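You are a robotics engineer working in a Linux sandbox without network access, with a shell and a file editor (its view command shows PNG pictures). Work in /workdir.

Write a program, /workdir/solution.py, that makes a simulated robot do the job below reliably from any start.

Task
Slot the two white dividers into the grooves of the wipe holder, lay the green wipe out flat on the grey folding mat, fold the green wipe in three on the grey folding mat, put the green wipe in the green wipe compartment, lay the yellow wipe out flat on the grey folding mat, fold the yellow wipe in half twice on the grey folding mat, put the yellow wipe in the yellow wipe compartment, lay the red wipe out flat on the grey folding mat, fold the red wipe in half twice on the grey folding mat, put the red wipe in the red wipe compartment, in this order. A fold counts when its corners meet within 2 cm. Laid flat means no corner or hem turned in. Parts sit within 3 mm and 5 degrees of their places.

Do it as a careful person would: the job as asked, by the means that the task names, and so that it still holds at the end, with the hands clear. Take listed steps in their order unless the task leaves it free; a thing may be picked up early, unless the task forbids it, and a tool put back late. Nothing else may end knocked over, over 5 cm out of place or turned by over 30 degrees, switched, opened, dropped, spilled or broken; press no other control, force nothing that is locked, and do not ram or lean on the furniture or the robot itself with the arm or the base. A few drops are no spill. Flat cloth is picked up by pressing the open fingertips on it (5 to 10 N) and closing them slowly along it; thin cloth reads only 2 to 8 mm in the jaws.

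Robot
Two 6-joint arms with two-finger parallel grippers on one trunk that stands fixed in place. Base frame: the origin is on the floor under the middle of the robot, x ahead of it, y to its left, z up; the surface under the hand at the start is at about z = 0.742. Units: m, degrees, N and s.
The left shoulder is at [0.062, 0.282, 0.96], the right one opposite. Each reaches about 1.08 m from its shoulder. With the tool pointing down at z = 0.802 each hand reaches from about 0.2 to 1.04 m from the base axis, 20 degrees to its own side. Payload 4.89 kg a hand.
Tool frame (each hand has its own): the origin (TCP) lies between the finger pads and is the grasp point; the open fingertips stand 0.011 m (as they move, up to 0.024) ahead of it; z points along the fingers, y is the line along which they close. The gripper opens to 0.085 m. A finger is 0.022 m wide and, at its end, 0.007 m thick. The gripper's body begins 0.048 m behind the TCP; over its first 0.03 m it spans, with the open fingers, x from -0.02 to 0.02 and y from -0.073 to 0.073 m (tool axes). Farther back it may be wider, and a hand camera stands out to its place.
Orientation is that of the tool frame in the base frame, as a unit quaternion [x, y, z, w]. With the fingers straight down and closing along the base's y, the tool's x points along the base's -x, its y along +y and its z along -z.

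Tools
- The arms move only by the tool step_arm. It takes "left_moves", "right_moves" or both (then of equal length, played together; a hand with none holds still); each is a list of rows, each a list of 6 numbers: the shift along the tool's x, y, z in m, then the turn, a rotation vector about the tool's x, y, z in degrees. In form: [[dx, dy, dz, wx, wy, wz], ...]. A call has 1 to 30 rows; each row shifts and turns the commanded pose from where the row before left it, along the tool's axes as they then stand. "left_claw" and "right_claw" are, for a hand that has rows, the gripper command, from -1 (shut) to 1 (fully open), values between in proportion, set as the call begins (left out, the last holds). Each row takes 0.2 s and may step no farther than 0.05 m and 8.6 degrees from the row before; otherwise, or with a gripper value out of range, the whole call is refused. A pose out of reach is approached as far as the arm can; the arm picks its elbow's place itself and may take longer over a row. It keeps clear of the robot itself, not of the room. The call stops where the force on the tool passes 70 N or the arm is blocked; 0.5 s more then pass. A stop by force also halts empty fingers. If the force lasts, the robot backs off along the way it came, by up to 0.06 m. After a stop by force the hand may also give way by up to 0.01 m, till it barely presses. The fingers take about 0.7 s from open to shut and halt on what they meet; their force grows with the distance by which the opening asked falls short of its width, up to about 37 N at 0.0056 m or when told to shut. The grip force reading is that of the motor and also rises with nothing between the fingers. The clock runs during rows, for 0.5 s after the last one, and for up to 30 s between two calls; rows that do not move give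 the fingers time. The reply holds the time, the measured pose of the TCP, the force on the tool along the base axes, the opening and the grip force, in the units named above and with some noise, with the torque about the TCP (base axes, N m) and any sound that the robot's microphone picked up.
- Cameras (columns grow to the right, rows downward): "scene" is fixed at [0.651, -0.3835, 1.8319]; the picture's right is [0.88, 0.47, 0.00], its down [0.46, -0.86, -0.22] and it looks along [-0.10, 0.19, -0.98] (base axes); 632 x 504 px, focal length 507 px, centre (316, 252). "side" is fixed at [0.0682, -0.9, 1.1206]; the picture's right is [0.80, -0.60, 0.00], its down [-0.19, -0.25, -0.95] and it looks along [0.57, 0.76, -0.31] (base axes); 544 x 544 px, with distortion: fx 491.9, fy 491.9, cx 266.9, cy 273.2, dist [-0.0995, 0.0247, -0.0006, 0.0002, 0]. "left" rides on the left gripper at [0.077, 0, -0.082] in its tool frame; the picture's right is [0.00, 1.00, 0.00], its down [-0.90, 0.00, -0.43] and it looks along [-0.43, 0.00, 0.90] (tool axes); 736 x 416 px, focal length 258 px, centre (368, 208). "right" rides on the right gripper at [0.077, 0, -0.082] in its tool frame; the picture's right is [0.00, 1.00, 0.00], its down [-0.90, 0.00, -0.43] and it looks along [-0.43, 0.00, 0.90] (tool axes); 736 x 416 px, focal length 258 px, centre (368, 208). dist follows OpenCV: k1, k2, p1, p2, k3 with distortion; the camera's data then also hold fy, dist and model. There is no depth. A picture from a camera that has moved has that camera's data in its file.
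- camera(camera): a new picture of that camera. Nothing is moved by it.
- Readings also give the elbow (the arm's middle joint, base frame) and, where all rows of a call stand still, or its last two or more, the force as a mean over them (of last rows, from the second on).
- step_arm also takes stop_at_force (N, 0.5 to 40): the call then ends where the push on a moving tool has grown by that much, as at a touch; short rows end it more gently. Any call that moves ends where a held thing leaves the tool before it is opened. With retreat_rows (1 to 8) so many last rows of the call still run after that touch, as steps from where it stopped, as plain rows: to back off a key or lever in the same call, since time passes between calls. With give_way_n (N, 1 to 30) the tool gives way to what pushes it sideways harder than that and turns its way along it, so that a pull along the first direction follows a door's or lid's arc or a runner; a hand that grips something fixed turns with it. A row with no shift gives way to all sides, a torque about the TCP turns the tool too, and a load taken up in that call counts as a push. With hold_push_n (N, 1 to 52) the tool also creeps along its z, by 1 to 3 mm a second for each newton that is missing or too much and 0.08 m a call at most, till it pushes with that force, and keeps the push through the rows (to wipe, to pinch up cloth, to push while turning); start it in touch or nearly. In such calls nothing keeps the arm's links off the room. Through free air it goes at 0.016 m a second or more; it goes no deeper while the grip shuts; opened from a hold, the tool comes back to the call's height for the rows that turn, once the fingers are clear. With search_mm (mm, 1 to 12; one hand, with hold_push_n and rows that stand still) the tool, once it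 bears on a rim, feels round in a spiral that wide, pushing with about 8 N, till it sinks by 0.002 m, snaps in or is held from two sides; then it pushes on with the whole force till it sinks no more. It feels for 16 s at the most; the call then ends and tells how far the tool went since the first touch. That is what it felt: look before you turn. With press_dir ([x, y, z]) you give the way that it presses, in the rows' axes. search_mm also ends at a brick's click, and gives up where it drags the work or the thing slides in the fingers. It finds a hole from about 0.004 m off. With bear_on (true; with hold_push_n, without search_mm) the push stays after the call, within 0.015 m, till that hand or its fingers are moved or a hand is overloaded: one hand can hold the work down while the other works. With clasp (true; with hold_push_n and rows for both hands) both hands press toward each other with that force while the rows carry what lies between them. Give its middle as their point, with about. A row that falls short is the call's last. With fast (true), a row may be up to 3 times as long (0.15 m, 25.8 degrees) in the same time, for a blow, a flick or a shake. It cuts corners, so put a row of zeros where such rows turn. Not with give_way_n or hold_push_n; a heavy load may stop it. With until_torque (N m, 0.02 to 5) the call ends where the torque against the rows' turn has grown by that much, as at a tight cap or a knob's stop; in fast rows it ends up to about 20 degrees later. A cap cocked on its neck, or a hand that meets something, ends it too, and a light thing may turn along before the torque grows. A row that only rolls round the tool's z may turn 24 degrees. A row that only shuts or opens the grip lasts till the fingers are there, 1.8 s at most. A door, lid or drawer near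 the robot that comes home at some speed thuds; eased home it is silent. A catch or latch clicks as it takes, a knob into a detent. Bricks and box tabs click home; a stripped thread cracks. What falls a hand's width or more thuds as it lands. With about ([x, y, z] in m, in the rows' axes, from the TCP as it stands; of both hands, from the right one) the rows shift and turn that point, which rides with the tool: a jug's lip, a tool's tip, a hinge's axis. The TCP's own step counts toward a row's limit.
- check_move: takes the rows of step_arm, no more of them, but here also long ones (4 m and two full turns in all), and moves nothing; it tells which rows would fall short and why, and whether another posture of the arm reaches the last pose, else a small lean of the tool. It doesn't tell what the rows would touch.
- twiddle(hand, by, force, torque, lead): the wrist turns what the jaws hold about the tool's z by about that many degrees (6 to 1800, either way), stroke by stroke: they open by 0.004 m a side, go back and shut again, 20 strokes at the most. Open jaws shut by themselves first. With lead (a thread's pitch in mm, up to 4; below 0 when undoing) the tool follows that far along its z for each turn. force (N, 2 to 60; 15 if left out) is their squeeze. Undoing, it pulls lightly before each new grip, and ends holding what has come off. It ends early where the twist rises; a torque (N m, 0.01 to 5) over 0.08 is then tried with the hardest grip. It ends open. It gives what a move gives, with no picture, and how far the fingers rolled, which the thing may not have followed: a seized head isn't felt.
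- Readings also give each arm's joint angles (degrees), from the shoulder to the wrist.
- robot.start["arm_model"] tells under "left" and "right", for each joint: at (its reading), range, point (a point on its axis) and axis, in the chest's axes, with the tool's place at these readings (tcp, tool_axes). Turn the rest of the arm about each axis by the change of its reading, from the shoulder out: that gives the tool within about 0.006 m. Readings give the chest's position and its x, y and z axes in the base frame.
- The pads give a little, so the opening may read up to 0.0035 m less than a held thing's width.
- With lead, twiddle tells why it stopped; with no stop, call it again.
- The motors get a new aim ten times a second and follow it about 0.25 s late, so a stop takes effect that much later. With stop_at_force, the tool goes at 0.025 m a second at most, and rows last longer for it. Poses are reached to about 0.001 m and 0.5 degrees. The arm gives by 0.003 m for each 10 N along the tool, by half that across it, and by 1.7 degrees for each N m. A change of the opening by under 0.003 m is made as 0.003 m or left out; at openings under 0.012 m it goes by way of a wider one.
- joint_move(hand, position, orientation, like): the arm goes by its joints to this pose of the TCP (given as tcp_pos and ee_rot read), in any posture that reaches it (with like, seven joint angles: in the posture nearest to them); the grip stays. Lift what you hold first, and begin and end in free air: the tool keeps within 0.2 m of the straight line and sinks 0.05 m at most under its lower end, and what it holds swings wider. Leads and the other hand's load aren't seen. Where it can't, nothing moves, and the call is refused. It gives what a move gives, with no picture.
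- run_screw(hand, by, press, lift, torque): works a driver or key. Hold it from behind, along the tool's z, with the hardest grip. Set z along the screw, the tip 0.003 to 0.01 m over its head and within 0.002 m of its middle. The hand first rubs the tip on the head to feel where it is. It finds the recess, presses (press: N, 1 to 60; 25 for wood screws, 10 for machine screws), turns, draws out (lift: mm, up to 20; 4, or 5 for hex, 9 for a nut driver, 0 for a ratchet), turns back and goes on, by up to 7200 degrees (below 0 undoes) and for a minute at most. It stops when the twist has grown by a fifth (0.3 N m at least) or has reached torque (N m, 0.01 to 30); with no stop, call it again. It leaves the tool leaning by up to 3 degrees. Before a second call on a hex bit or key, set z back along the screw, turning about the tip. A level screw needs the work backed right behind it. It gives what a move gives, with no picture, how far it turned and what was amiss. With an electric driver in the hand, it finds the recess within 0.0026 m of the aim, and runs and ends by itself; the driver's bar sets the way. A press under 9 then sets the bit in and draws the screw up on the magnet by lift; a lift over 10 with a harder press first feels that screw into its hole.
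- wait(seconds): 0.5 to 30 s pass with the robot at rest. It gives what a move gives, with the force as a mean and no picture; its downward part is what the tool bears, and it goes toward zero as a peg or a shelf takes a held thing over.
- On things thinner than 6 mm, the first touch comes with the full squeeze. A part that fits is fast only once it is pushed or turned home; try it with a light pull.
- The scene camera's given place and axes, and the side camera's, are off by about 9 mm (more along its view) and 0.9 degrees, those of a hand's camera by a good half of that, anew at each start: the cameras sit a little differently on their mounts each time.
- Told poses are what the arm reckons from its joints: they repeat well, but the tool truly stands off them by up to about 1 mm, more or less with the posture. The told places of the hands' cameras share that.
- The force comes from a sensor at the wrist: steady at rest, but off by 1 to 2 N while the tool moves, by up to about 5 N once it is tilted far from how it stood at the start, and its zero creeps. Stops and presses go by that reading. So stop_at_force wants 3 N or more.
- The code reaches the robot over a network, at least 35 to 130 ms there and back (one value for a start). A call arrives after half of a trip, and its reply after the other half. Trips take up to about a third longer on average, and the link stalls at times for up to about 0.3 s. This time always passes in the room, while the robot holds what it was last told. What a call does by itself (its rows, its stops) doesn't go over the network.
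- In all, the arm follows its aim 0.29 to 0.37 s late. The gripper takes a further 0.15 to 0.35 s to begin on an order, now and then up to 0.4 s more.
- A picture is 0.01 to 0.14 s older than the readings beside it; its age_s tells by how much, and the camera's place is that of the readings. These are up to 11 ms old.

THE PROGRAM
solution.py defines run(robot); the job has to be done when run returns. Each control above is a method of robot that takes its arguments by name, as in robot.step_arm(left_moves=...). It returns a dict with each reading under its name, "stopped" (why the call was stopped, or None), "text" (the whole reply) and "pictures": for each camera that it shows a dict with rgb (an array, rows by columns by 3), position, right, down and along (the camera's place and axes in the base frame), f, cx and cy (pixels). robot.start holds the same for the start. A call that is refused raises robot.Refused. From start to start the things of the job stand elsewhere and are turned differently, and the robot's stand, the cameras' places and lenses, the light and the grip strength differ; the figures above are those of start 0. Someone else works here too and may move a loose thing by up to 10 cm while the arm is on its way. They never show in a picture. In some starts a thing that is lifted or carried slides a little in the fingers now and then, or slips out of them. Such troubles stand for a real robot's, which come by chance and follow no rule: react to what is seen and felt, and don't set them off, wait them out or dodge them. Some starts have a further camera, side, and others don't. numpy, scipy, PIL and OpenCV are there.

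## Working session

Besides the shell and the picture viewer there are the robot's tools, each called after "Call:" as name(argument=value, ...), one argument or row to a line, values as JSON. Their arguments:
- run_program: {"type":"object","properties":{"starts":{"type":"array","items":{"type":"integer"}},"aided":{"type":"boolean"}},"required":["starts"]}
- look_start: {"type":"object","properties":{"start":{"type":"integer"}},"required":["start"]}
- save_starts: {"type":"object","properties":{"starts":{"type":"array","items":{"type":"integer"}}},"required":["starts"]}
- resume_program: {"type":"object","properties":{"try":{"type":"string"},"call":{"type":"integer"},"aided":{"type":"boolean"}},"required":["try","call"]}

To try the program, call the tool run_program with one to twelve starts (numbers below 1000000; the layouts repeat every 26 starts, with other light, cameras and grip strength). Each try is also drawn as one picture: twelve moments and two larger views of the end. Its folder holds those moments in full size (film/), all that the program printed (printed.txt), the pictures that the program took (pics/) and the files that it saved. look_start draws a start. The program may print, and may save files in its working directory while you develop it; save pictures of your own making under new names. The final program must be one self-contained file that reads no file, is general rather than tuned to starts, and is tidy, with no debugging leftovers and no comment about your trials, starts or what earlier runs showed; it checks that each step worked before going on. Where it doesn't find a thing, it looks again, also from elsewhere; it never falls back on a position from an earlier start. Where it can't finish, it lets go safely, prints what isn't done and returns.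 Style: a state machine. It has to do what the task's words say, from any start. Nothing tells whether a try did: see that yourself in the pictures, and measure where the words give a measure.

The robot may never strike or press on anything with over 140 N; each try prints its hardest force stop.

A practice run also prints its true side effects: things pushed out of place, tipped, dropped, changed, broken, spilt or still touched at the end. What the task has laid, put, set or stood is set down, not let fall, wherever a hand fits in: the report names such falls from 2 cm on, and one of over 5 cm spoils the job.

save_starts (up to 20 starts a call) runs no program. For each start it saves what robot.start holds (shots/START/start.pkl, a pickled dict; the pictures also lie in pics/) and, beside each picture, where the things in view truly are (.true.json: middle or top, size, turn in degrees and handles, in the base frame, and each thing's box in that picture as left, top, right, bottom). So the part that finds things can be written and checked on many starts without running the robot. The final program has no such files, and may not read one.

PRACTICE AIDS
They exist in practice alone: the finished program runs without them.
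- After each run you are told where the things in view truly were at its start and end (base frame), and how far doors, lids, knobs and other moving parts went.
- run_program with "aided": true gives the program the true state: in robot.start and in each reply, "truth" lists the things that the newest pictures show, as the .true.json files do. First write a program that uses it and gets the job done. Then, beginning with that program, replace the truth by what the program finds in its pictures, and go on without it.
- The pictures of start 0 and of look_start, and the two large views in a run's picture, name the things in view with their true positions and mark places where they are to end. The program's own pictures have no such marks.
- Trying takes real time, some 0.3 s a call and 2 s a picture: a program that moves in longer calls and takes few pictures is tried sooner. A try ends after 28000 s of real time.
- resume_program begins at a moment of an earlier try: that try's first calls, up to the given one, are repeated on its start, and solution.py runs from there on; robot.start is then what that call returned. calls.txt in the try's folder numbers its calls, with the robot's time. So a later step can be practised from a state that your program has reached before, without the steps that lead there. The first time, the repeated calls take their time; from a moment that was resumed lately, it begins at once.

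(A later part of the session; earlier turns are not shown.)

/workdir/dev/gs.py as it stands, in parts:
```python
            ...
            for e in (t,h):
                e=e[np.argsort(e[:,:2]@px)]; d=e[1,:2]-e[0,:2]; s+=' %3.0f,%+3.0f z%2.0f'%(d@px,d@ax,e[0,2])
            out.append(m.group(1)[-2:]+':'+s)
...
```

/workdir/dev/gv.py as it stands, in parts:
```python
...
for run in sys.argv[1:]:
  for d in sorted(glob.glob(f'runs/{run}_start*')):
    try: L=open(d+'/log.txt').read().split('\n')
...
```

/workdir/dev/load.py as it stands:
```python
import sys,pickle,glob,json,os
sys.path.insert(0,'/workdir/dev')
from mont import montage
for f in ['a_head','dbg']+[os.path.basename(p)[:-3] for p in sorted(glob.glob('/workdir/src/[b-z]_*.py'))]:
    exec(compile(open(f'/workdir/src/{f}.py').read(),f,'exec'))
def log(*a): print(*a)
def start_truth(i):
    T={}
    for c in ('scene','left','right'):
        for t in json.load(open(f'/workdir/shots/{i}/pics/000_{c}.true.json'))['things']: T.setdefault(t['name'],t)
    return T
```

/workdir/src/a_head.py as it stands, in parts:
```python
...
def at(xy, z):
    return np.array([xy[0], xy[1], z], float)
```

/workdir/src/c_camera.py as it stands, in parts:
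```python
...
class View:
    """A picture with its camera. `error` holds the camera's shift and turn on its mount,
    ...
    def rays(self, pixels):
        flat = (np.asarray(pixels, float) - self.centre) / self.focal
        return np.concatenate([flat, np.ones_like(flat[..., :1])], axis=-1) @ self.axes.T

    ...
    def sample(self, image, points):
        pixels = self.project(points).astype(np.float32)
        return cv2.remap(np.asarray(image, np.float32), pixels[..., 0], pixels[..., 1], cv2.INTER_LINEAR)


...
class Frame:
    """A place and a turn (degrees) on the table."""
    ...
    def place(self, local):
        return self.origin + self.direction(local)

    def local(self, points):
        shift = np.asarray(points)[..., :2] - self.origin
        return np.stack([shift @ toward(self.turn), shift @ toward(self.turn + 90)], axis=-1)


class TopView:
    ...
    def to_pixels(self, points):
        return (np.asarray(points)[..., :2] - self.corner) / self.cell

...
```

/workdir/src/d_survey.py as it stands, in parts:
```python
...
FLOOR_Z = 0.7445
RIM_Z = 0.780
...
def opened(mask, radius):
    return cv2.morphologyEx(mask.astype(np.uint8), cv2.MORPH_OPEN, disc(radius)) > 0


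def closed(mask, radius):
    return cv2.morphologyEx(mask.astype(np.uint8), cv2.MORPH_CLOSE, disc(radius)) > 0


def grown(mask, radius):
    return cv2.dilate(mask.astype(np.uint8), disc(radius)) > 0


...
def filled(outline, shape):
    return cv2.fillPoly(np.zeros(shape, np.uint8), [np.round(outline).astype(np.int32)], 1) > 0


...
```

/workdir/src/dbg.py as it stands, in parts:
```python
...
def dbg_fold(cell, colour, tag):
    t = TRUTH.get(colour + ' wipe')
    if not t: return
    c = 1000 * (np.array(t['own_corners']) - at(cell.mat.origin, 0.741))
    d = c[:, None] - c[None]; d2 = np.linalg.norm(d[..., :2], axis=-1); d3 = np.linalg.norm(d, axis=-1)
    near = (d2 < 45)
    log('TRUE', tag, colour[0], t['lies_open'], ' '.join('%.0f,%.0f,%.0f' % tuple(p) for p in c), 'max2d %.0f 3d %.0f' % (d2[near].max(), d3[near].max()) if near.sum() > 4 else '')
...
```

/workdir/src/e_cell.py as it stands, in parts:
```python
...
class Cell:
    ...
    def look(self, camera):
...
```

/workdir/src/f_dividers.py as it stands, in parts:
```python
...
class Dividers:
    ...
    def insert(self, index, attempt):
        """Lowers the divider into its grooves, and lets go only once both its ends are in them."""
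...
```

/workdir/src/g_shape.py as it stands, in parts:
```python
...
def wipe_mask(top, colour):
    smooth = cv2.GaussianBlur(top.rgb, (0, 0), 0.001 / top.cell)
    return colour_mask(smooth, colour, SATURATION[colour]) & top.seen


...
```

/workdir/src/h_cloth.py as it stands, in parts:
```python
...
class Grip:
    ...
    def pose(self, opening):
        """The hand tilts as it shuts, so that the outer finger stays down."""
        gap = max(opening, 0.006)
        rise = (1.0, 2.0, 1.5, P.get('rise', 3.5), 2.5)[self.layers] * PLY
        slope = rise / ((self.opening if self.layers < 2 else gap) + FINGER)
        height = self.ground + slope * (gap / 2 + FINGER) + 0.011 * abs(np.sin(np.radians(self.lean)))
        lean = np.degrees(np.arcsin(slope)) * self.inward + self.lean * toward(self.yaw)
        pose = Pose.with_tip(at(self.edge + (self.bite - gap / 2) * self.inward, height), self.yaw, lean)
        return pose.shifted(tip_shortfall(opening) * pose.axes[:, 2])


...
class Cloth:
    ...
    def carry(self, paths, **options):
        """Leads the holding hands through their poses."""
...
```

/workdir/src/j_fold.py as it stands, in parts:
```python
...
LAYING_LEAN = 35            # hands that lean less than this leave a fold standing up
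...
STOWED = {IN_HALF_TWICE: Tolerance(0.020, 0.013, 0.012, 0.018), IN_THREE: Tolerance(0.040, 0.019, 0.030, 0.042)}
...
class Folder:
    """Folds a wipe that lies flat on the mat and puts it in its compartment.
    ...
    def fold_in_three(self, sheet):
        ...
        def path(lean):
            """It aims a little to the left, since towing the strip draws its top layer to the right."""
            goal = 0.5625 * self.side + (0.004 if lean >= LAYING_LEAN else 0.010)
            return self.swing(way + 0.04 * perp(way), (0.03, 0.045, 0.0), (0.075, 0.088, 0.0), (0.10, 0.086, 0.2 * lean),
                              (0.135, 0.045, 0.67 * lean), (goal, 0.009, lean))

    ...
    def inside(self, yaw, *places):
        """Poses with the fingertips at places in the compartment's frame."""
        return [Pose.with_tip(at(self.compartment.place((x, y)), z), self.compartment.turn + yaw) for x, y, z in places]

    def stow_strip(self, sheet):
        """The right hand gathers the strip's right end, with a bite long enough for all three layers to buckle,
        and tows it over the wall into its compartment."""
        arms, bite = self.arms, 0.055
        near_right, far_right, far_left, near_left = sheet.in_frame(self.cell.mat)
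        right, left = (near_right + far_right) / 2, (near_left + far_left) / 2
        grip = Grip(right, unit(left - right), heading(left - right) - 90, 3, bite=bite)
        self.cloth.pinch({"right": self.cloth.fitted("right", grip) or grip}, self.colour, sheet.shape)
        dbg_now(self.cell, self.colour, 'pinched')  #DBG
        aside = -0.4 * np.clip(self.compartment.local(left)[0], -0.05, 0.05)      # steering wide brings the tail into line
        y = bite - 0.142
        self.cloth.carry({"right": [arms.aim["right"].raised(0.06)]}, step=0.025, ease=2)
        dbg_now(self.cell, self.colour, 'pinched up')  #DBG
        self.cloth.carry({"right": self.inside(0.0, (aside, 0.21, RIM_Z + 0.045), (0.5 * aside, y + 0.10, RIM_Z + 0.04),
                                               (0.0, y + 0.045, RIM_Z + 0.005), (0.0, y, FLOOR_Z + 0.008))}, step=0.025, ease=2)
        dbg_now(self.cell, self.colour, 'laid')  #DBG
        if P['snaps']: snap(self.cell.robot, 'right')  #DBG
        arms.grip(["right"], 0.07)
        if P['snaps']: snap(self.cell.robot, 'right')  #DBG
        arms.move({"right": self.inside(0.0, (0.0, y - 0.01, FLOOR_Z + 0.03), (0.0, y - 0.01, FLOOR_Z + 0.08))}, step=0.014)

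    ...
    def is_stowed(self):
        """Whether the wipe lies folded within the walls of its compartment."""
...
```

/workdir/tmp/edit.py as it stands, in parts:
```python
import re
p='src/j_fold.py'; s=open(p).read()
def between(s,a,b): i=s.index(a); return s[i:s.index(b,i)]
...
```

View /workdir/tmp/v.png

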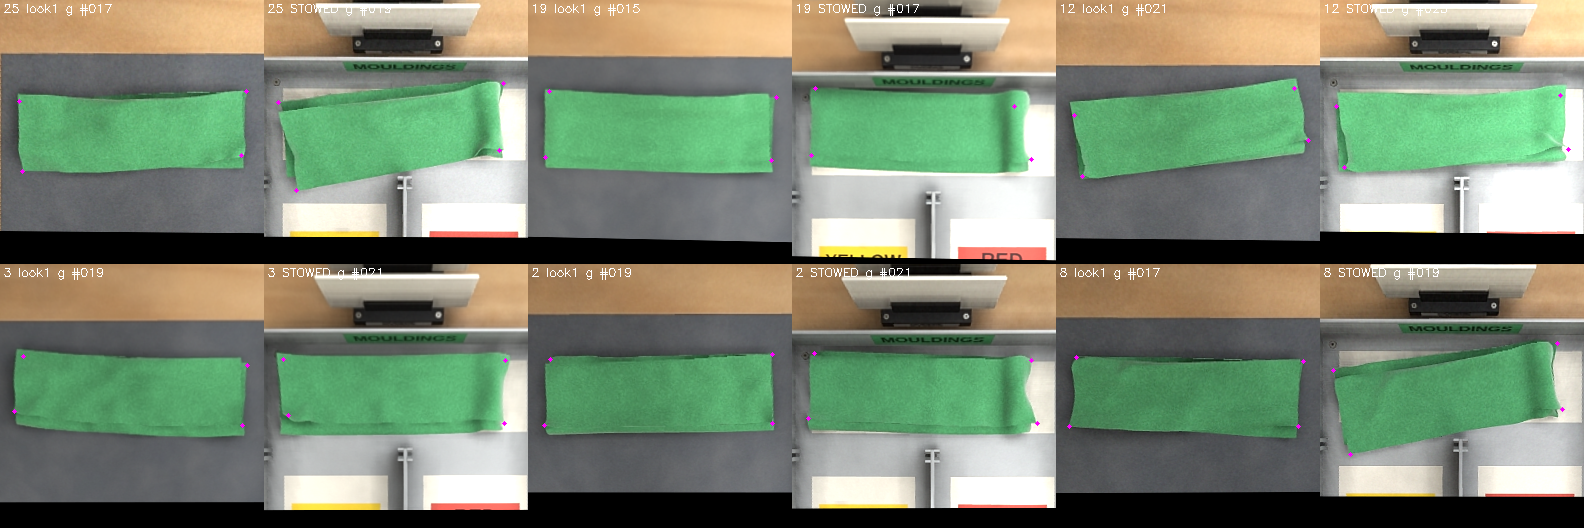

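```bash
cd /workdir && cat src/g_shape.py src/e_cell.py; sed -n 1,60p src/d_survey.py; cat dev/pick.py
```

```text
# ---------------------------------------------------------------- the outline of a wipe

WIPE_SIDE = 0.277
FRINGE = 0.003              # an outline runs this far outside the hem
SATURATION = {"green": 0.2, "yellow": 0.36, "red": 0.3}     # the least that each wipe shows


@dataclass
class Corner:
    """A point of an outline where two straight stretches meet."""
    point: np.ndarray
    edges: tuple            # unit vectors along the two stretches, away from the point
    lengths: tuple          # how far each of them stays straight
    angle: float
    blunt: float            # how far the outline stays behind the point


def line_through(points):
    middle = points.mean(axis=0)
    along = np.linalg.svd(points - middle, full_matrices=False)[2][0]
    return middle, along * np.sign(along @ (points[-1] - points[0]))


def meeting(first, second):
    (p, u), (q, v) = first, second
    return p + u * cross(q - p, v) / cross(u, v)


class Shape:
    """The outline of a wipe on the table, anticlockwise, with a point every millimetre."""

    def __init__(self, outline):
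        outline = ndimage.gaussian_filter1d(np.asarray(outline, float), 1.5, axis=0, mode="wrap")
        if cv2.contourArea(outline.astype(np.float32), oriented=True) < 0:
            outline = outline[::-1]
        loop = np.vstack([outline, outline[:1]])
        run = np.r_[0.0, np.cumsum(np.linalg.norm(np.diff(loop, axis=0), axis=1))]
        steps = np.arange(0.0, run[-1], 0.001)
        self.points = np.c_[np.interp(steps, run, loop[:, 0]), np.interp(steps, run, loop[:, 1])]
        self._millimetres = (1000 * self.points).astype(np.float32)
        moments = cv2.moments(self._millimetres)
        self.area = moments["m00"] * 1e-6
        self.middle = np.array([moments["m10"], moments["m01"]]) / moments["m00"] / 1000

    def depth(self, point):
        """How far the point is inside the outline; below zero it is outside."""
        return cv2.pointPolygonTest(self._millimetres, tuple(1000.0 * np.asarray(point[:2])), True) / 1000

    def stretch(self, index, first, last):
        """The points from `first` to `last` millimetres on from a point; negative counts backward."""
        way = 1 if last >= first else -1
        return self.points[(index + np.arange(first, last + way, way)) % len(self.points)]

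    def inward(self, index, span=12):
        ends = self.stretch(index, -span, span)
        return perp(unit(ends[-1] - ends[0]))

    def corners(self):
        before = self.points - np.roll(self.points, 20, axis=0)
        after = np.roll(self.points, -20, axis=0) - self.points
        bend = np.degrees(np.arctan2(cross(before.T, after.T), (before * after).sum(axis=1)))
        peaks = np.flatnonzero((bend > 35) & (bend == ndimage.maximum_filter1d(bend, 41, mode="wrap")))
        corners = []
        for index in peaks:
            lines = [line_through(self.stretch(index, 10 * way, 50 * way)) for way in (1, -1)]
            angle = np.degrees(np.arccos(np.clip(lines[0][1] @ lines[1][1], -1, 1)))
            if 25 < angle < 140:
                point = meeting(*lines)
                reaches = [self._straight(index, way, point) for way in (1, -1)]
                corners.append(Corner(point, tuple(line[1] for line in lines), tuple(reaches), angle, -self.depth(point)))
        return corners

    def frame_corners(self):
        """The corners, anticlockwise, of the quadrilateral that the middle parts of four sides make."""
        corners = cv2.boxPoints(cv2.minAreaRect(self._millimetres)) / 1000.0
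        if cross(corners[1] - corners[0], corners[2] - corners[1]) < 0:
            corners = corners[::-1]
        for band in (0.03, 0.012):
            lines = []
            for a, b in zip(corners, np.roll(corners, -1, axis=0)):
                along, aside = (self.points - a) @ unit(b - a) / dist(a, b), cross(unit(b - a), (self.points - a).T)
                chosen = np.flatnonzero((np.abs(along - 0.5) < 0.36) & (np.abs(aside) < band))
                lines.append(line_through(self.points[chosen]) if len(chosen) > 20 else (a, unit(b - a)))
            corners = np.array([meeting(lines[k - 1], lines[k]) for k in range(4)])
        return corners

    def _straight(self, index, way, start):
        length = 0.0
        for last in range(30, 300, 5):
            points = self.stretch(index, 8 * way, last * way)
            sway = cross(unit(points[-1] - start), (points - start).T)
            if np.abs(sway).max() > 0.004 + 0.02 * last / 1000:
                break
            length = dist(points[-1], start)
        return length


def wipe_mask(top, colour):
    smooth = cv2.GaussianBlur(top.rgb, (0, 0), 0.001 / top.cell)
    return colour_mask(smooth, colour, SATURATION[colour]) & top.seen


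def wipe_shape(view, colour, holder, near, half=0.36, z=MAT_Z):
    """The outline of a wipe, and whether all of it is in view; or (None, False)."""
    top = TopView(view, near, half, z, cell=CELL if half < 0.4 else 2 * CELL)
    speck = 0.0021 / top.cell
    mask = opened(closed(opened(wipe_mask(top, colour), speck), 2 * speck), speck)
    label = top.covered_by(Frame(holder.place(LABELS[colour]), holder.turn), np.add(LABEL_HALF, 0.012))
    for outline in outlines(mask)[:3]:
        if (filled(outline, mask.shape) & ~label).sum() * top.cell ** 2 > 0.003:
            border = grown(~np.pad(top.seen, 1), 3)[1:-1, 1:-1]
            cut = border[outline[:, 1].astype(int), outline[:, 0].astype(int)].mean()
            return Shape(top.to_table(outline)), cut < 0.01
    return None, False


def has_moved(view, colour, shape):
    """Whether a close picture shows bare ground where the wipe was."""
    top = TopView(view, shape.middle, 0.25, cell=0.003)
    inside = ~grown(~filled(top.to_pixels(shape.points), top.seen.shape), 5) & ~grown(~top.seen, 6)
    inside &= np.linalg.norm(top.grid[..., :2] - view.position[:2], axis=-1) < 0.16
    bare = inside & ~wipe_mask(top, colour)
    log('moved?', int(inside.sum()), int(bare.sum()))  #DBG
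    return bare.sum() > max(60, 0.15 * inside.sum())


# ---------------------------------------------------------------- the work cell

TRAVEL_Z = 0.90             # a TCP at this height clears everything on the table


class Cell:
    """The arms and the cameras, with what is known of the holder and the mat."""

    def __init__(self, robot):
        self.robot = robot
        self.arms = Arms(robot)
        self.errors = {name: np.zeros(7) for name in ("scene", *HANDS)}
        self.gains = {name: np.ones(3) for name in self.errors}
        self.holder = self.mat = None
        self.keeper = None      # a hand that keeps hold of a wipe while the other one works

    def look(self, camera):
        reply = self.robot.camera(camera=camera)
        picture = dict(reply["pictures"][camera])
        picture["rgb"] = np.asarray(picture["rgb"], np.float32) * self.gains[camera].astype(np.float32)
        if camera in HANDS:
            picture["opening"] = self.arms.opening(camera)
        view = View(camera, picture, self.errors[camera])
        dbg_look(self, view, reply)  #DBG
        return view

    def travel(self, goals, opening=FULL_OPENING):
        """Takes empty hands to their goals. An arm that is held up backs out, and then takes a new posture."""
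        arms = self.arms
        for attempt in range(3):
            self._lead(goals, opening)
            late = [h for h in goals if dist(arms.measured(h).pos, goals[h].pos) > 0.008]
            if not late:
                return
            log('LATE', late, attempt)  #DBG
            for hand in late:
                here = arms.aim[hand]
                arms.move({hand: here.shifted((np.clip(0.5 - here.pos[0], -0.06, 0.06), 0.0, 0.06))})
                if attempt == 1 and arms.aim[hand].pos[2] > TRAVEL_Z:
                    arms.swing(hand, self.parked(hand))
        raise StepFailed("a hand did not get to its place")

    def _lead(self, goals, opening):
        """Up to a height that is clear, across, and down."""
        arms = self.arms
        low = {h: arms.aim[h].raised(max(0.0, TRAVEL_Z - 0.04 - arms.aim[h].pos[2])) for h in goals}
        if any(dist(low[h].pos, arms.aim[h].pos) > 0.02 for h in goals):
            arms.move({h: arms.within_reach(h, low[h]) for h in goals}, step=0.1, fast=True)
        paths = {}
        for h, goal in goals.items():
            over = [p.at_height(max(p.pos[2], TRAVEL_Z)) for p in (arms.aim[h], goal)]
            paths[h] = [arms.within_reach(h, p) for p in over] + [goal]
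        arms.move(paths, step=0.13, opening=opening, fast=True)
        if any(dist(arms.measured(h).pos, goals[h].pos) > 0.008 for h in goals):
            arms.move(goals, step=0.13, fast=True)

    def parked(self, hand):
        """A pose beside the mat, out of the other hand's way."""
        middle = self.mat.origin if self.mat else (0.55, 0.0)
        return Pose(np.array([0.48, middle[1] + SIDE[hand] * 0.42, 1.05]))

    def make_room(self, goals):
        """The goals, with a hand that has nothing to do sent out of the way."""
        return {h: self.parked(h) for h in HANDS if h != self.keeper} | goals

    def viewpoint(self, hand, target, height, yaw=0.0, z=MAT_Z):
        """The pose whose camera, `height` above the target, has it in the middle of its clear field."""
        shift = 0.077 - 0.19 * height
        pose = Pose(at(np.asarray(target)[:2] + shift * toward(yaw), z + height - 0.082), yaw)
        return self.arms.within_reach(hand, pose)

    def look_at(self, hand, target, height, yaw=0.0):
        """A picture from above the target, with the other hand out of the way."""
        self.travel(self.make_room({hand: self.viewpoint(hand, target, height, yaw)}))
        return self.look(hand)

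    def survey(self):
        """Finds the holder and the mat, and calibrates the cameras on their edges."""
        self.travel({h: self.parked(h) for h in HANDS})
        views = self._first_sight()
        holder, mat = self.holder, self.mat
        rounds = [(mat.origin, 0.45, 0.0, holder.place((-0.03, 0.0)), 0.36, 0.0),
                  (mat.place((0.0, -0.08)), 0.30, -80.0, holder.place((-0.01, -0.08)), 0.24, -90.0),
                  (mat.place((-0.04, 0.06)), 0.26, 60.0, holder.place((-0.01, -0.02)), 0.22, 90.0)]
        for left_target, left_height, left_yaw, right_target, right_height, right_yaw in rounds:
            self.travel({"left": self.viewpoint("left", left_target, left_height, left_yaw),
                         "right": self.viewpoint("right", right_target, right_height, right_yaw)})
            views += [self.look(h) for h in HANDS]
        holder = find_holder(views[-5]) or holder
        mat = find_mat(views[-6]) or mat
        sightings = []
        for view in views:
            guesses = (self.holder, self.mat) if view.name == "scene" else (holder, mat)
            for marks, guess in zip((HOLDER_MARKS, MAT_MARKS), guesses):
                _, pixels, found = marks.trace(view, guess)
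                if found.sum() >= 12:
                    sightings.append((view, marks, pixels, found))
        holder, mat, errors, misfit = adjust(sightings, holder, mat)
        log('survey', holder, mat, {k: (v * 1000).round(1).tolist() for k, v in errors.items()}, misfit, [(v.name[0], int(f.sum())) for v, _, _, f in sightings])  #DBG
        if misfit > 0.001 or not set(HANDS) <= set(errors):
            raise StepFailed("the pictures of the holder and the mat do not agree")
        self.holder, self.mat = holder, mat
        self.errors.update(errors)
        for name in self.gains:
            self._balance([v.with_error(self.errors[name]) for v in views if v.name == name])

    def _first_sight(self):
        """A rough idea of the holder and the mat: from the scene camera, else from the hands'."""
        views = [self.look("scene")]
        self.holder, self.mat = find_holder(views[0]), find_mat(views[0])
        if self.holder and self.mat:
            return views
        for hand, y in (("right", -0.35), ("right", -0.1), ("left", 0.1), ("left", 0.35)):
            view = self.look_at(hand, (0.6, y), 0.5)
            self.holder, self.mat = self.holder or find_holder(view), self.mat or find_mat(view)
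            if self.holder and self.mat:
                return []
        raise StepFailed("the holder or the mat was not found")

    def _balance(self, views):
        """Takes out a camera's colour cast, with the grey mat as the reference."""
        tops = [TopView(view, self.mat.origin, 0.15, cell=0.005) for view in views]
        grey = np.concatenate([top.rgb[top.seen] for top in tops] or [np.zeros((0, 3))])
        if len(grey) > 200:
            grey = np.median(grey, axis=0)
            self.gains[views[0].name] *= grey.mean() / grey * MAT_TINT


# ---------------------------------------------------------------- the holder and the mat

# The holder's frame has its origin where the line of the grooves crosses the middle wall.
FLOOR_Z = 0.7445
RIM_Z = 0.780
LABELS = {"red": (-0.091, -0.086), "yellow": (-0.091, 0.086), "green": (0.071, 0.0)}
LABEL_HALF = (0.030, 0.055)
COMPARTMENT_HALF = {"red": (0.084, 0.084), "yellow": (0.084, 0.084), "green": (0.064, 0.170)}
HOLDER_MIDDLE = (-0.020, 0.0)
HOLDER_HALF = (0.159, 0.174)
MAT_HALF = (0.170, 0.185)
MAT_TINT = (0.975, 0.995, 1.03)
HUES = {"red": (-25.0, 17.0), "yellow": (38.0, 70.0), "green": (80.0, 175.0), "wood": (19.0, 38.0)}
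CAMERA_DOUBT = {"scene": [0.007] * 3 + [0.012] * 3 + [0.01], "hand": [0.003] * 3 + [0.006] * 3 + [0.008]}


def hue_and_saturation(rgb):
    hsv = cv2.cvtColor(np.asarray(rgb, np.float32), cv2.COLOR_RGB2HSV)
    return wrap(hsv[..., 0]), hsv[..., 1]


def colour_mask(rgb, colour, least_saturation=0.24):
    hue, saturation = hue_and_saturation(rgb)
    low, high = HUES[colour]
    return (hue > low) & (hue < high) & (saturation > least_saturation) & (rgb.max(axis=-1) > 12)


def disc(radius):
    return cv2.getStructuringElement(cv2.MORPH_ELLIPSE, (2 * int(radius) + 1,) * 2)


def opened(mask, radius):
    return cv2.morphologyEx(mask.astype(np.uint8), cv2.MORPH_OPEN, disc(radius)) > 0


def closed(mask, radius):
    return cv2.morphologyEx(mask.astype(np.uint8), cv2.MORPH_CLOSE, disc(radius)) > 0


def grown(mask, radius):
    return cv2.dilate(mask.astype(np.uint8), disc(radius)) > 0


def outlines(mask):
    found, _ = cv2.findContours(mask.astype(np.uint8), cv2.RETR_EXTERNAL, cv2.CHAIN_APPROX_NONE)
    return sorted((c[:, 0].astype(np.float32) for c in found), key=cv2.contourArea, reverse=True)


def filled(outline, shape):
    return cv2.fillPoly(np.zeros(shape, np.uint8), [np.round(outline).astype(np.int32)], 1) > 0


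def whole_table(view, z=MAT_Z, cell=0.002):
    return TopView(view, (0.7, 0.0), 0.8, z, cell)


def find_holder(view):
    """The holder, from at least two of its coloured labels on their white sheets; or None."""
    top = whole_table(view, FLOOR_Z)
"""top views of the looks that precede TRUE lines matching a pattern: python3 dev/pick.py RUN 'look2 g' half cols scale starts..."""
import sys,re,glob
sys.path.insert(0,'/workdir/dev')
from load import *
run,pat,half,cols,scale=sys.argv[1],sys.argv[2],float(sys.argv[3]),int(sys.argv[4]),float(sys.argv[5])
ims=[]; nmax=int(os.environ.get('N',99))
for k in sys.argv[6:]:
    n=0
    for l in open(f'runs/{run}_start{k}/log.txt'):
        m=re.search(r' look (\d+) (\w+)',l)
        if m: f=f'runs/{run}_start{k}/look{int(m.group(1)):03d}_{m.group(2)}.pkl'
        m=re.search(r'TRUE ('+pat+')',l)
        if m and n<nmax:
            n+=1
            d=pickle.load(open(f,'rb')); p=d['pic']; p['rgb']=p['rgb'].astype(np.float32)*d['gains'].astype(np.float32); v=View(d['name'],p,d['error'])
            c={'g':'green','y':'yellow','r':'red'}[re.search(r'TRUE \S+ (.)',l).group(1)]; t=d['truth'][c+' wipe']
            top=TopView(v,np.array(t['centre'][:2]),half,cell=0.001/scale)
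            im=np.clip(top.rgb*float(os.environ.get('G',1.3)),0,255).astype(np.uint8)[...,::-1].copy()
            if not os.environ.get('NOMARK'):
                for q in t['own_corners']:
                    u=top.to_pixels(v.on_plane(v.project(np.array(q)),MAT_Z)); cv2.circle(im,(int(u[0]),int(u[1])),2,(255,0,255),-1)
            im=np.ascontiguousarray(np.rot90(im.transpose(1,0,2),2))
            cv2.putText(im,f'{k} {m.group(1)} #{f[-13:-9].strip("k_")}',(3,12),0,0.4,(255,255,255),1); ims.append(im)
while len(ims)%cols: ims.append(np.zeros_like(ims[0]))
cv2.imwrite('tmp/v.png',np.vstack([np.hstack(ims[i:i+cols]) for i in range(0,len(ims),cols)]))
```

```bash
cd /workdir && cat src/c_camera.py | sed -n 1,113p; cat > dev/lab.py <<'EOF'
import sys
sys.path.insert(0,'/workdir/dev')
from load import *
ims=[]
for f in ('runs/131_start19/look017_right.pkl','runs/131_start8/look019_right.pkl'):
    d=pickle.load(open(f,'rb')); p=d['pic']; p['rgb']=p['rgb'].astype(np.float32)*d['gains'].astype(np.float32); v=View(d['name'],p,d['error'])
    H=Frame(*d['holder'])
    ys=np.arange(0.12,-0.12,-0.0005); zs=np.arange(0.79,0.74,-0.0005)
    g=np.array([[at(H.place((0.135,y)),z) for y in ys] for z in zs])
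    ims.append(np.clip(v.sample(v.rgb,g),0,255).astype(np.uint8)[...,::-1])
    print(H.local(v.position[:2]),v.position[2])
    raw=np.clip(p['rgb'],0,255).astype(np.uint8)[...,::-1]
    ims.append(np.ascontiguousarray(raw[:,128:608]))
cv2.imwrite('tmp/v.png',np.hstack([np.vstack(ims[:2]),np.vstack(ims[2:])]))
EOF
python3 dev/lab.py
```

```text
# ---------------------------------------------------------------- cameras

MAT_Z = 0.741
CELL = 0.001                # metres per pixel of a top view
FINGER_SHADE = np.array([(0, 416), (0, 400), (175, 325), (250, 247), (292, 247), (292, 300), (262, 380),
                         (474, 380), (444, 300), (444, 247), (492, 247), (565, 325), (736, 400), (736, 416)])


class View:
    """A picture with its camera. `error` holds the camera's shift and turn on its mount,
    in its own axes, and the share by which its focal length is off."""

    def __init__(self, name, picture, error):
        self.name, self.picture, self.rgb = name, picture, np.asarray(picture["rgb"])
        told = np.column_stack([picture[k] for k in ("right", "down", "along")])
        self.axes = told @ Rotation.from_rotvec(error[3:6]).as_matrix()
        self.position = np.asarray(picture["position"]) + told @ error[:3]
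        self.centre = np.array([picture["cx"], picture["cy"]]) - 0.5
        self.focal = picture["f"] * (1 + error[6])

    def with_error(self, error):
        return View(self.name, self.picture, error)

    def project(self, points):
        local = (np.asarray(points) - self.position) @ self.axes
        return self.centre + self.focal * local[..., :2] / np.maximum(local[..., 2:], 1e-3)

    def rays(self, pixels):
        flat = (np.asarray(pixels, float) - self.centre) / self.focal
        return np.concatenate([flat, np.ones_like(flat[..., :1])], axis=-1) @ self.axes.T

    def on_plane(self, pixels, z):
        rays = self.rays(pixels)
        return self.position + rays * (np.asarray(z)[..., None] - self.position[2]) / rays[..., 2:]

    def clear(self):
        """1 where the picture shows the room, 0 where the hand's own fingers are."""
        mask = np.ones(self.rgb.shape[:2], np.float32)
        if self.name in HANDS:
            cv2.fillPoly(mask, [FINGER_SHADE.astype(np.int32)], 0.0)
            if self.picture.get("opening", FULL_OPENING) < 0.08:
                mask[228:, 250:492] = 0.0
        return mask

    def sample(self, image, points):
        pixels = self.project(points).astype(np.float32)
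        return cv2.remap(np.asarray(image, np.float32), pixels[..., 0], pixels[..., 1], cv2.INTER_LINEAR)


@dataclass(frozen=True)
class Frame:
    """A place and a turn (degrees) on the table."""
    origin: np.ndarray
    turn: float = 0.0

    def direction(self, local):
        local = np.asarray(local, float)
        return local[..., :1] * toward(self.turn) + local[..., 1:2] * toward(self.turn + 90)

    def place(self, local):
        return self.origin + self.direction(local)

    def local(self, points):
        shift = np.asarray(points)[..., :2] - self.origin
        return np.stack([shift @ toward(self.turn), shift @ toward(self.turn + 90)], axis=-1)


class TopView:
    """A picture redrawn as seen from straight above; columns run along x and rows along y."""

    def __init__(self, view, middle, half, z=MAT_Z, cell=CELL):
        self.view, self.cell = view, cell
        self.corner = np.asarray(middle, float)[:2] - half
        steps = np.arange(int(2 * half / cell)) * cell
        x, y = np.meshgrid(self.corner[0] + steps, self.corner[1] + steps)
        self.grid = np.dstack([x, y, np.full_like(x, z)])
        self.rgb = view.sample(view.rgb, self.grid)
        self.seen = view.sample(view.clear(), self.grid) > 0.99

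    def to_table(self, pixels):
        return self.corner + np.asarray(pixels, float) * self.cell

    def to_pixels(self, points):
        return (np.asarray(points)[..., :2] - self.corner) / self.cell

    def covered_by(self, frame, half_size):
        return np.all(np.abs(frame.local(self.grid)) <= half_size, axis=-1)


def lifted(points, z):
    points = np.asarray(points, float)
    return np.concatenate([points, np.full_like(points[..., :1], z)], axis=-1)


def rectangle(middle, half_size):
    return np.asarray(middle) + np.array([(-1, -1), (1, -1), (1, 1), (-1, 1)]) * np.asarray(half_size)


def find_edges(view, image, points, outward, z, reach, contrast):
    """Looks along `outward` from each point for a rise of the image; gives the pixels and which were found."""
    steps = np.linspace(-reach, reach, 2 * int(reach / 0.0004) + 1)
    lines = lifted(points[:, None] + outward[:, None] * steps[:, None], z)
    profile = view.sample(image, lines)
    slope = ndimage.gaussian_filter1d(profile, 2.5, axis=1, order=1, mode="nearest")
    best = np.clip(slope.argmax(axis=1), 1, len(steps) - 2)
    rows = np.arange(len(points))
    before, peak, after = (slope[rows, best + k] for k in (-1, 0, 1))
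    offset = steps[best] + (steps[1] - steps[0]) * 0.5 * (after - before) / np.maximum(2 * peak - before - after, 1e-6)
    rise = profile[rows, np.minimum(best + 6, len(steps) - 1)] - profile[rows, np.maximum(best - 6, 0)]
    found = (view.sample(view.clear(), lines).min(axis=1) > 0.99) & (rise > contrast) & (np.abs(offset) < reach)
    return view.project(lifted(points + outward * offset[:, None], z)), found

[0.0043 0.0067] 1.0745554769247365
[0.0086 0.0038] 1.0632845517093554
```

View /workdir/tmp/v.png

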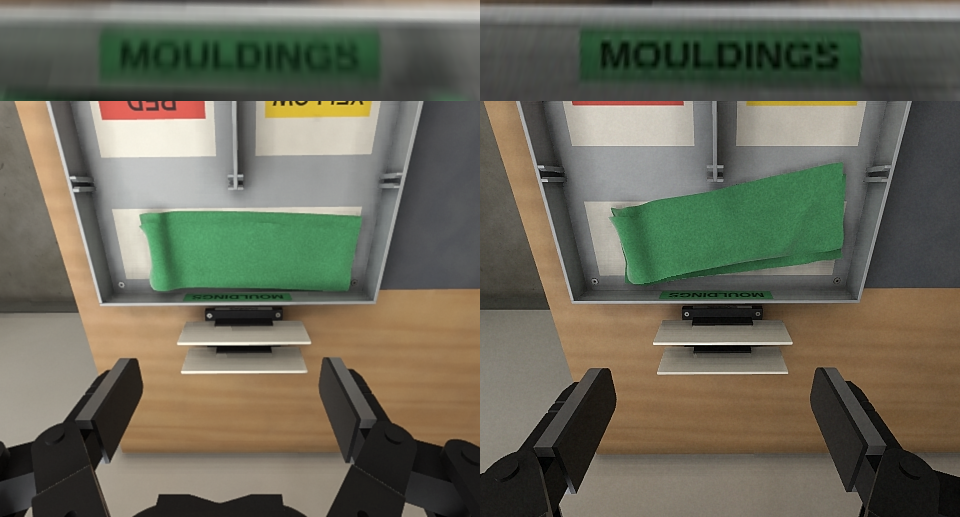

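```bash
cd /workdir && python3 - <<'EOF'
def edit(p, pairs):
    s=open(p).read()
    for a,b in pairs:
        assert s.count(a)==1,(a,s.count(a)); s=s.replace(a,b)
    open(p,'w').write(s)
edit('src/h_cloth.py',[("P.get('rise', 3.5)","3.5")])
edit('src/j_fold.py',[('''            goal = 0.5625 * self.side + (0.004 if lean >= LAYING_LEAN else 0.010)
''',''),("(goal, 0.009, lean))","(0.5625 * self.side + 0.007, 0.009, lean))"),
('''        self.cloth.carry({"right": self.inside(0.0, (aside, 0.21, RIM_Z + 0.045), (0.5 * aside, y + 0.10, RIM_Z + 0.04),
                                               (0.0, y + 0.045, RIM_Z + 0.005), (0.0, y, FLOOR_Z + 0.008))}, step=0.025, ease=2)
''','''        self.cloth.carry({"right": self.inside(0.0, (aside, 0.21, RIM_Z + 0.045), (0.75 * aside, 0.11, RIM_Z + 0.043))}, step=0.025, ease=2)
        self.cell.look('left'); self.cell.look('scene'); dbg_fold(self.cell, self.colour, 'midtow')  #DBG
        self.cloth.carry({"right": self.inside(0.0, (0.5 * aside, y + 0.10, RIM_Z + 0.04), (0.0, y + 0.045, RIM_Z + 0.005),
                                               (0.0, y, FLOOR_Z + 0.008))}, step=0.025, ease=2)
''')])
edit('src/d_survey.py',[('''LABEL_HALF = (0.030, 0.055)
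''','''LABEL_HALF = (0.030, 0.055)
WALL_LABEL = np.array([(0.135, -0.073, 0.749), (0.135, 0.073, 0.749), (0.135, 0.073, RIM_Z), (0.135, -0.073, RIM_Z)])     # it is green
''')])
edit('src/g_shape.py',[('''    mask = opened(closed(opened(wipe_mask(top, colour), speck), 2 * speck), speck)
''','''    rays = np.c_[holder.place(WALL_LABEL[:, :2]), WALL_LABEL[:, 2]] - view.position
    wall_label = filled(top.to_pixels(view.position + rays * (z - view.position[2]) / rays[:, 2:]), top.seen.shape)
    mask = wipe_mask(top, colour) & ~(grown(wall_label, speck) & (colour == "green"))
    mask = opened(closed(opened(mask, speck), 2 * speck), speck)
''')])
EOF
cat > dev/gv2.py <<'EOF'
"""re-run the stowed verifier on saved looks"""
import sys,re,glob
sys.path.insert(0,'/workdir/dev')
import load
from load import *
class C: pass
for run in sys.argv[1:]:
  for dd in sorted(glob.glob(f'runs/{run}_start*')):
    if not os.path.exists(dd+'/log.txt'): continue
    for l in open(dd+'/log.txt'):
        m=re.search(r' look (\d+) (\w+)',l)
        if m: f=f'{dd}/look{int(m.group(1)):03d}_{m.group(2)}.pkl'
        m=re.search(r'TRUE STOWED g \S+ (.*?)( max2d.*)?$',l)
        if m:
            d=pickle.load(open(f,'rb')); p=d['pic']; p['rgb']=p['rgb'].astype(np.float32)*d['gains'].astype(np.float32); v=View(d['name'],p,d['error'])
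            cell=C(); cell.holder=Frame(*d['holder']); cell.mat=Frame(*d['mat']); cell.arms=None; cell.keeper=None; cell.look_at=lambda *a: v
            F=Folder(cell,None,'green'); F.side=0.279
            out=[]; load.log=lambda *a: out.append(' '.join(map(str,a))); load.dbg_fold=lambda *a:None
            ok=F.is_stowed()
            c=np.array([[float(x) for x in p.split(',')] for p in m.group(1).split()]); c=c[np.argsort(-c[:,1])]; t,h=c[:2],c[2:]
            ax=t.mean(0)[:2]-h.mean(0)[:2]; ax/=np.linalg.norm(ax); px=np.array([ax[1],-ax[0]]); s=''
            for e in (t,h):
                e=e[np.argsort(e[:,:2]@px)]; q=e[1,:2]-e[0,:2]; s+=' %3.0f,%+3.0f'%(q@px,q@ax)
            print(dd[5:].ljust(12),s,str(ok).ljust(5),' '.join(out).replace('.0',''))
            break
EOF
python3 dev/gv2.py 128 129 130 131
```

```text
128_start0     76,+14  78, +3 True  BEYOND -12 [ -3. -19.] SIZE -1 [[4, 1], [-4, -18]] blunt 5 setback 32 dent [1. 2. 2. 0.]
128_start10    75,+24  75,+11 True  BEYOND -4 [ -7. -17.] SIZE -1 [[1, 6], [-17, -8]] blunt 14 setback 38 dent [3. 1. 1. 3.]
128_start19    75, -1  99, -9 True  BEYOND 3 [  5. -17.] SIZE -1 [[-1, 10], [-8, -19]] blunt 9 setback 0 dent [1. 3. 2. 1.]
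128_start2     71,+19  82,+11 True  BEYOND -7 [ -6. -19.] SIZE -1 [[4, 3], [-10, -27]] blunt 10 setback 19 dent [3. 3. 4. 1.]
128_start22    88, +8  66,+19 True  BEYOND -8 [ -3. -12.] SIZE -1 [[2, -3], [-36, -22]] blunt 10 setback 0 dent [5. 1. 1. 4.]
128_start24   111, +8  72, +8 True  BEYOND -5 [ -3. -21.] SIZE -1 [[18, -2], [-28, -32]] blunt 12 setback 31 dent [2. 1. 1. 1.]
128_start25   109,+14  70, +1 False BEYOND 1 [ -5. -22.] SIZE -1 [[21, -5], [-1, -14]] blunt 14 setback 16 dent [3. 1. 1. 4.]
128_start5     85, -2  89, -2 True  BEYOND -14 [ 1. -9.] SIZE -1 [[3, 1], [-7, -8]] blunt 3 setback 11 dent [1. 2. 1. 2.]
128_start7    112, +6  63, +9 False BEYOND -4 [ -2. -22.] SIZE -1 [[23, -1], [-33, -24]] blunt 9 setback 20 dent [2. 3. 1. 3.]
128_start8     78, +9  78, +5 True  BEYOND -10 [ -4. -18.] SIZE -1 [[5, 3], [-6, -16]] blunt 5 setback 2 dent [ 3.  1.  1. -0.]
129_start0     26,+17  83,+13 False BEYOND 4 [  5. -16.] SIZE -1 [[23, -6], [-38, -6]] blunt 14 setback 36 dent [2. 3. 2. 8.]
129_start1     29,+29  92, +8 False BEYOND 3 [ -5. -17.] SIZE -1 [[23, -5], [-19, -0]] blunt 12 setback 42 dent [2. 2. 7. 2.]
129_start10    76, +5  78, +9 True  BEYOND -6 [ 7. -3.] SIZE -1 [[5, 1], [-14, -11]] blunt 4 setback 20 dent [1. 1. 2. 1.]
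129_start19    67,+17  78, +3 True  BEYOND -3 [ 10. -14.] SIZE -1 [[-5, -1], [-15, -5]] blunt 8 setback 16 dent [2. 1. 2. 4.]
129_start2     85,-12  77, +2 True  BEYOND -12 [ 0. -1.] SIZE -1 [[5, 0], [-17, -34]] blunt 10 setback 10 dent [2. 4. 2. 1.]
129_start24    74,-18  64, +2 True  BEYOND -10 [ -3. -12.] SIZE -1 [[1, 0], [-17, -14]] blunt 10 setback 16 dent [1. 3. 1. 1.]
129_start25    43,+18  83, +4 False BEYOND 3 [ -7. -18.] SIZE -1 [[22, -5], [-20, 0]] blunt 10 setback 10 dent [1. 1. 5. 3.]
129_start5     79, +9  64, -1 True  BEYOND -9 [ -5. -15.] SIZE -1 [[4, 3], [-13, -18]] blunt 8 setback 15 dent [1. 1. 1. 1.]
129_start7     41,-12  78, +3 True  BEYOND -13 [-2. -8.] SIZE -1 [[-4, 4], [-24, -12]] blunt 10 setback 15 dent [4. 1. 2. 2.]
129_start8     96, +9  77,+13 True  BEYOND -8 [-1. -8.] SIZE -1 [[3, 5], [-21, -4]] blunt 11 setback 21 dent [1. 4. 1. 0.]
130_start0     86, +2  70,+19 True  BEYOND -8 [-6. -7.] SIZE -1 [[4, 4], [-28, -18]] blunt 8 setback 8 dent [7. 1. 1. 1.]
130_start1     73,+17  82, -0 True  BEYOND -9 [ -4. -21.] SIZE -1 [[4, 1], [-9, -19]] blunt 6 setback 8 dent [1. 1. 1. 1.]
130_start19   104, +0  64, +2 True  BEYOND -7 [ -0. -14.] SIZE -1 [[18, -4], [-27, -29]] blunt 6 setback 12 dent [1. 3. 1. 0.]
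130_start2     76,+12  88,+13 True  BEYOND -9 [ -3. -22.] SIZE -1 [[3, 4], [-11, -4]] blunt 7 setback 25 dent [3. 1. 1. 2.]
130_start20    79, +2  74, +7 True  BEYOND -11 [  0. -16.] SIZE -1 [[3, 4], [-8, -12]] blunt 2 setback 16 dent [1. 2. 1. 1.]
130_start23    79,+12  82, +0 True  BEYOND -9 [  2. -19.] SIZE -1 [[4, 4], [-1, -17]] blunt 10 setback 8 dent [0. 2. 1. 1.]
130_start24   108,+17  76, -3 False BEYOND -4 [  1. -16.] SIZE -1 [[25, -9], [-8, -19]] blunt 13 setback 22 dent [2. 1. 2. 7.]
130_start25    71,+10  79,+11 True  BEYOND -5 [  5. -15.] SIZE -1 [[3, 1], [-11, -12]] blunt 10 setback 20 dent [0. 1. 2. 1.]
130_start5     75,+17  74,+13 True  BEYOND -1 [ -7. -15.] SIZE -1 [[4, 2], [-10, -8]] blunt 9 setback 12 dent [3. 2. 0. 2.]
130_start8     76, +7  73, +8 True  BEYOND -9 [-2. -8.] SIZE -1 [[4, 4], [-22, -19]] blunt 11 setback 33 dent [3. 1. 1. 1.]
131_start12    76, +9  68, +0 True  BEYOND -5 [  7. -15.] SIZE -1 [[4, -11], [2, -8]] blunt 4 setback 16 dent [1. 1. 2. 1.]
131_start19    83, +1  67,+20 True  BEYOND -1 [-10. -19.] SIZE -1 [[4, 4], [-20, -16]] blunt 6 setback 28 dent [2. 1. 1. 1.]
131_start2     82, +3  79, +3 True  BEYOND -8 [ -4. -18.] SIZE -1 [[4, 3], [-18, -5]] blunt 11 setback 16 dent [4. 1. 1. 2.]
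131_start25   107, +7  81,-18 False BEYOND 17 [  9. -18.] SIZE -1 [[19, -0], [-8, -20]] blunt 9 setback 41 dent [1. 1. 2. 2.]
131_start3     68,+12  79, -5 True  BEYOND -11 [ -2. -18.] SIZE -1 [[4, 4], [1, -14]] blunt 4 setback 36 dent [1. 2. 1. 1.]
131_start8    103, +1  81,-12 False BEYOND 18 [ 10. -20.] SIZE -1 [[13, -2], [-9, -20]] blunt 4 setback 12 dent [1. 2. 1. 1.]
```

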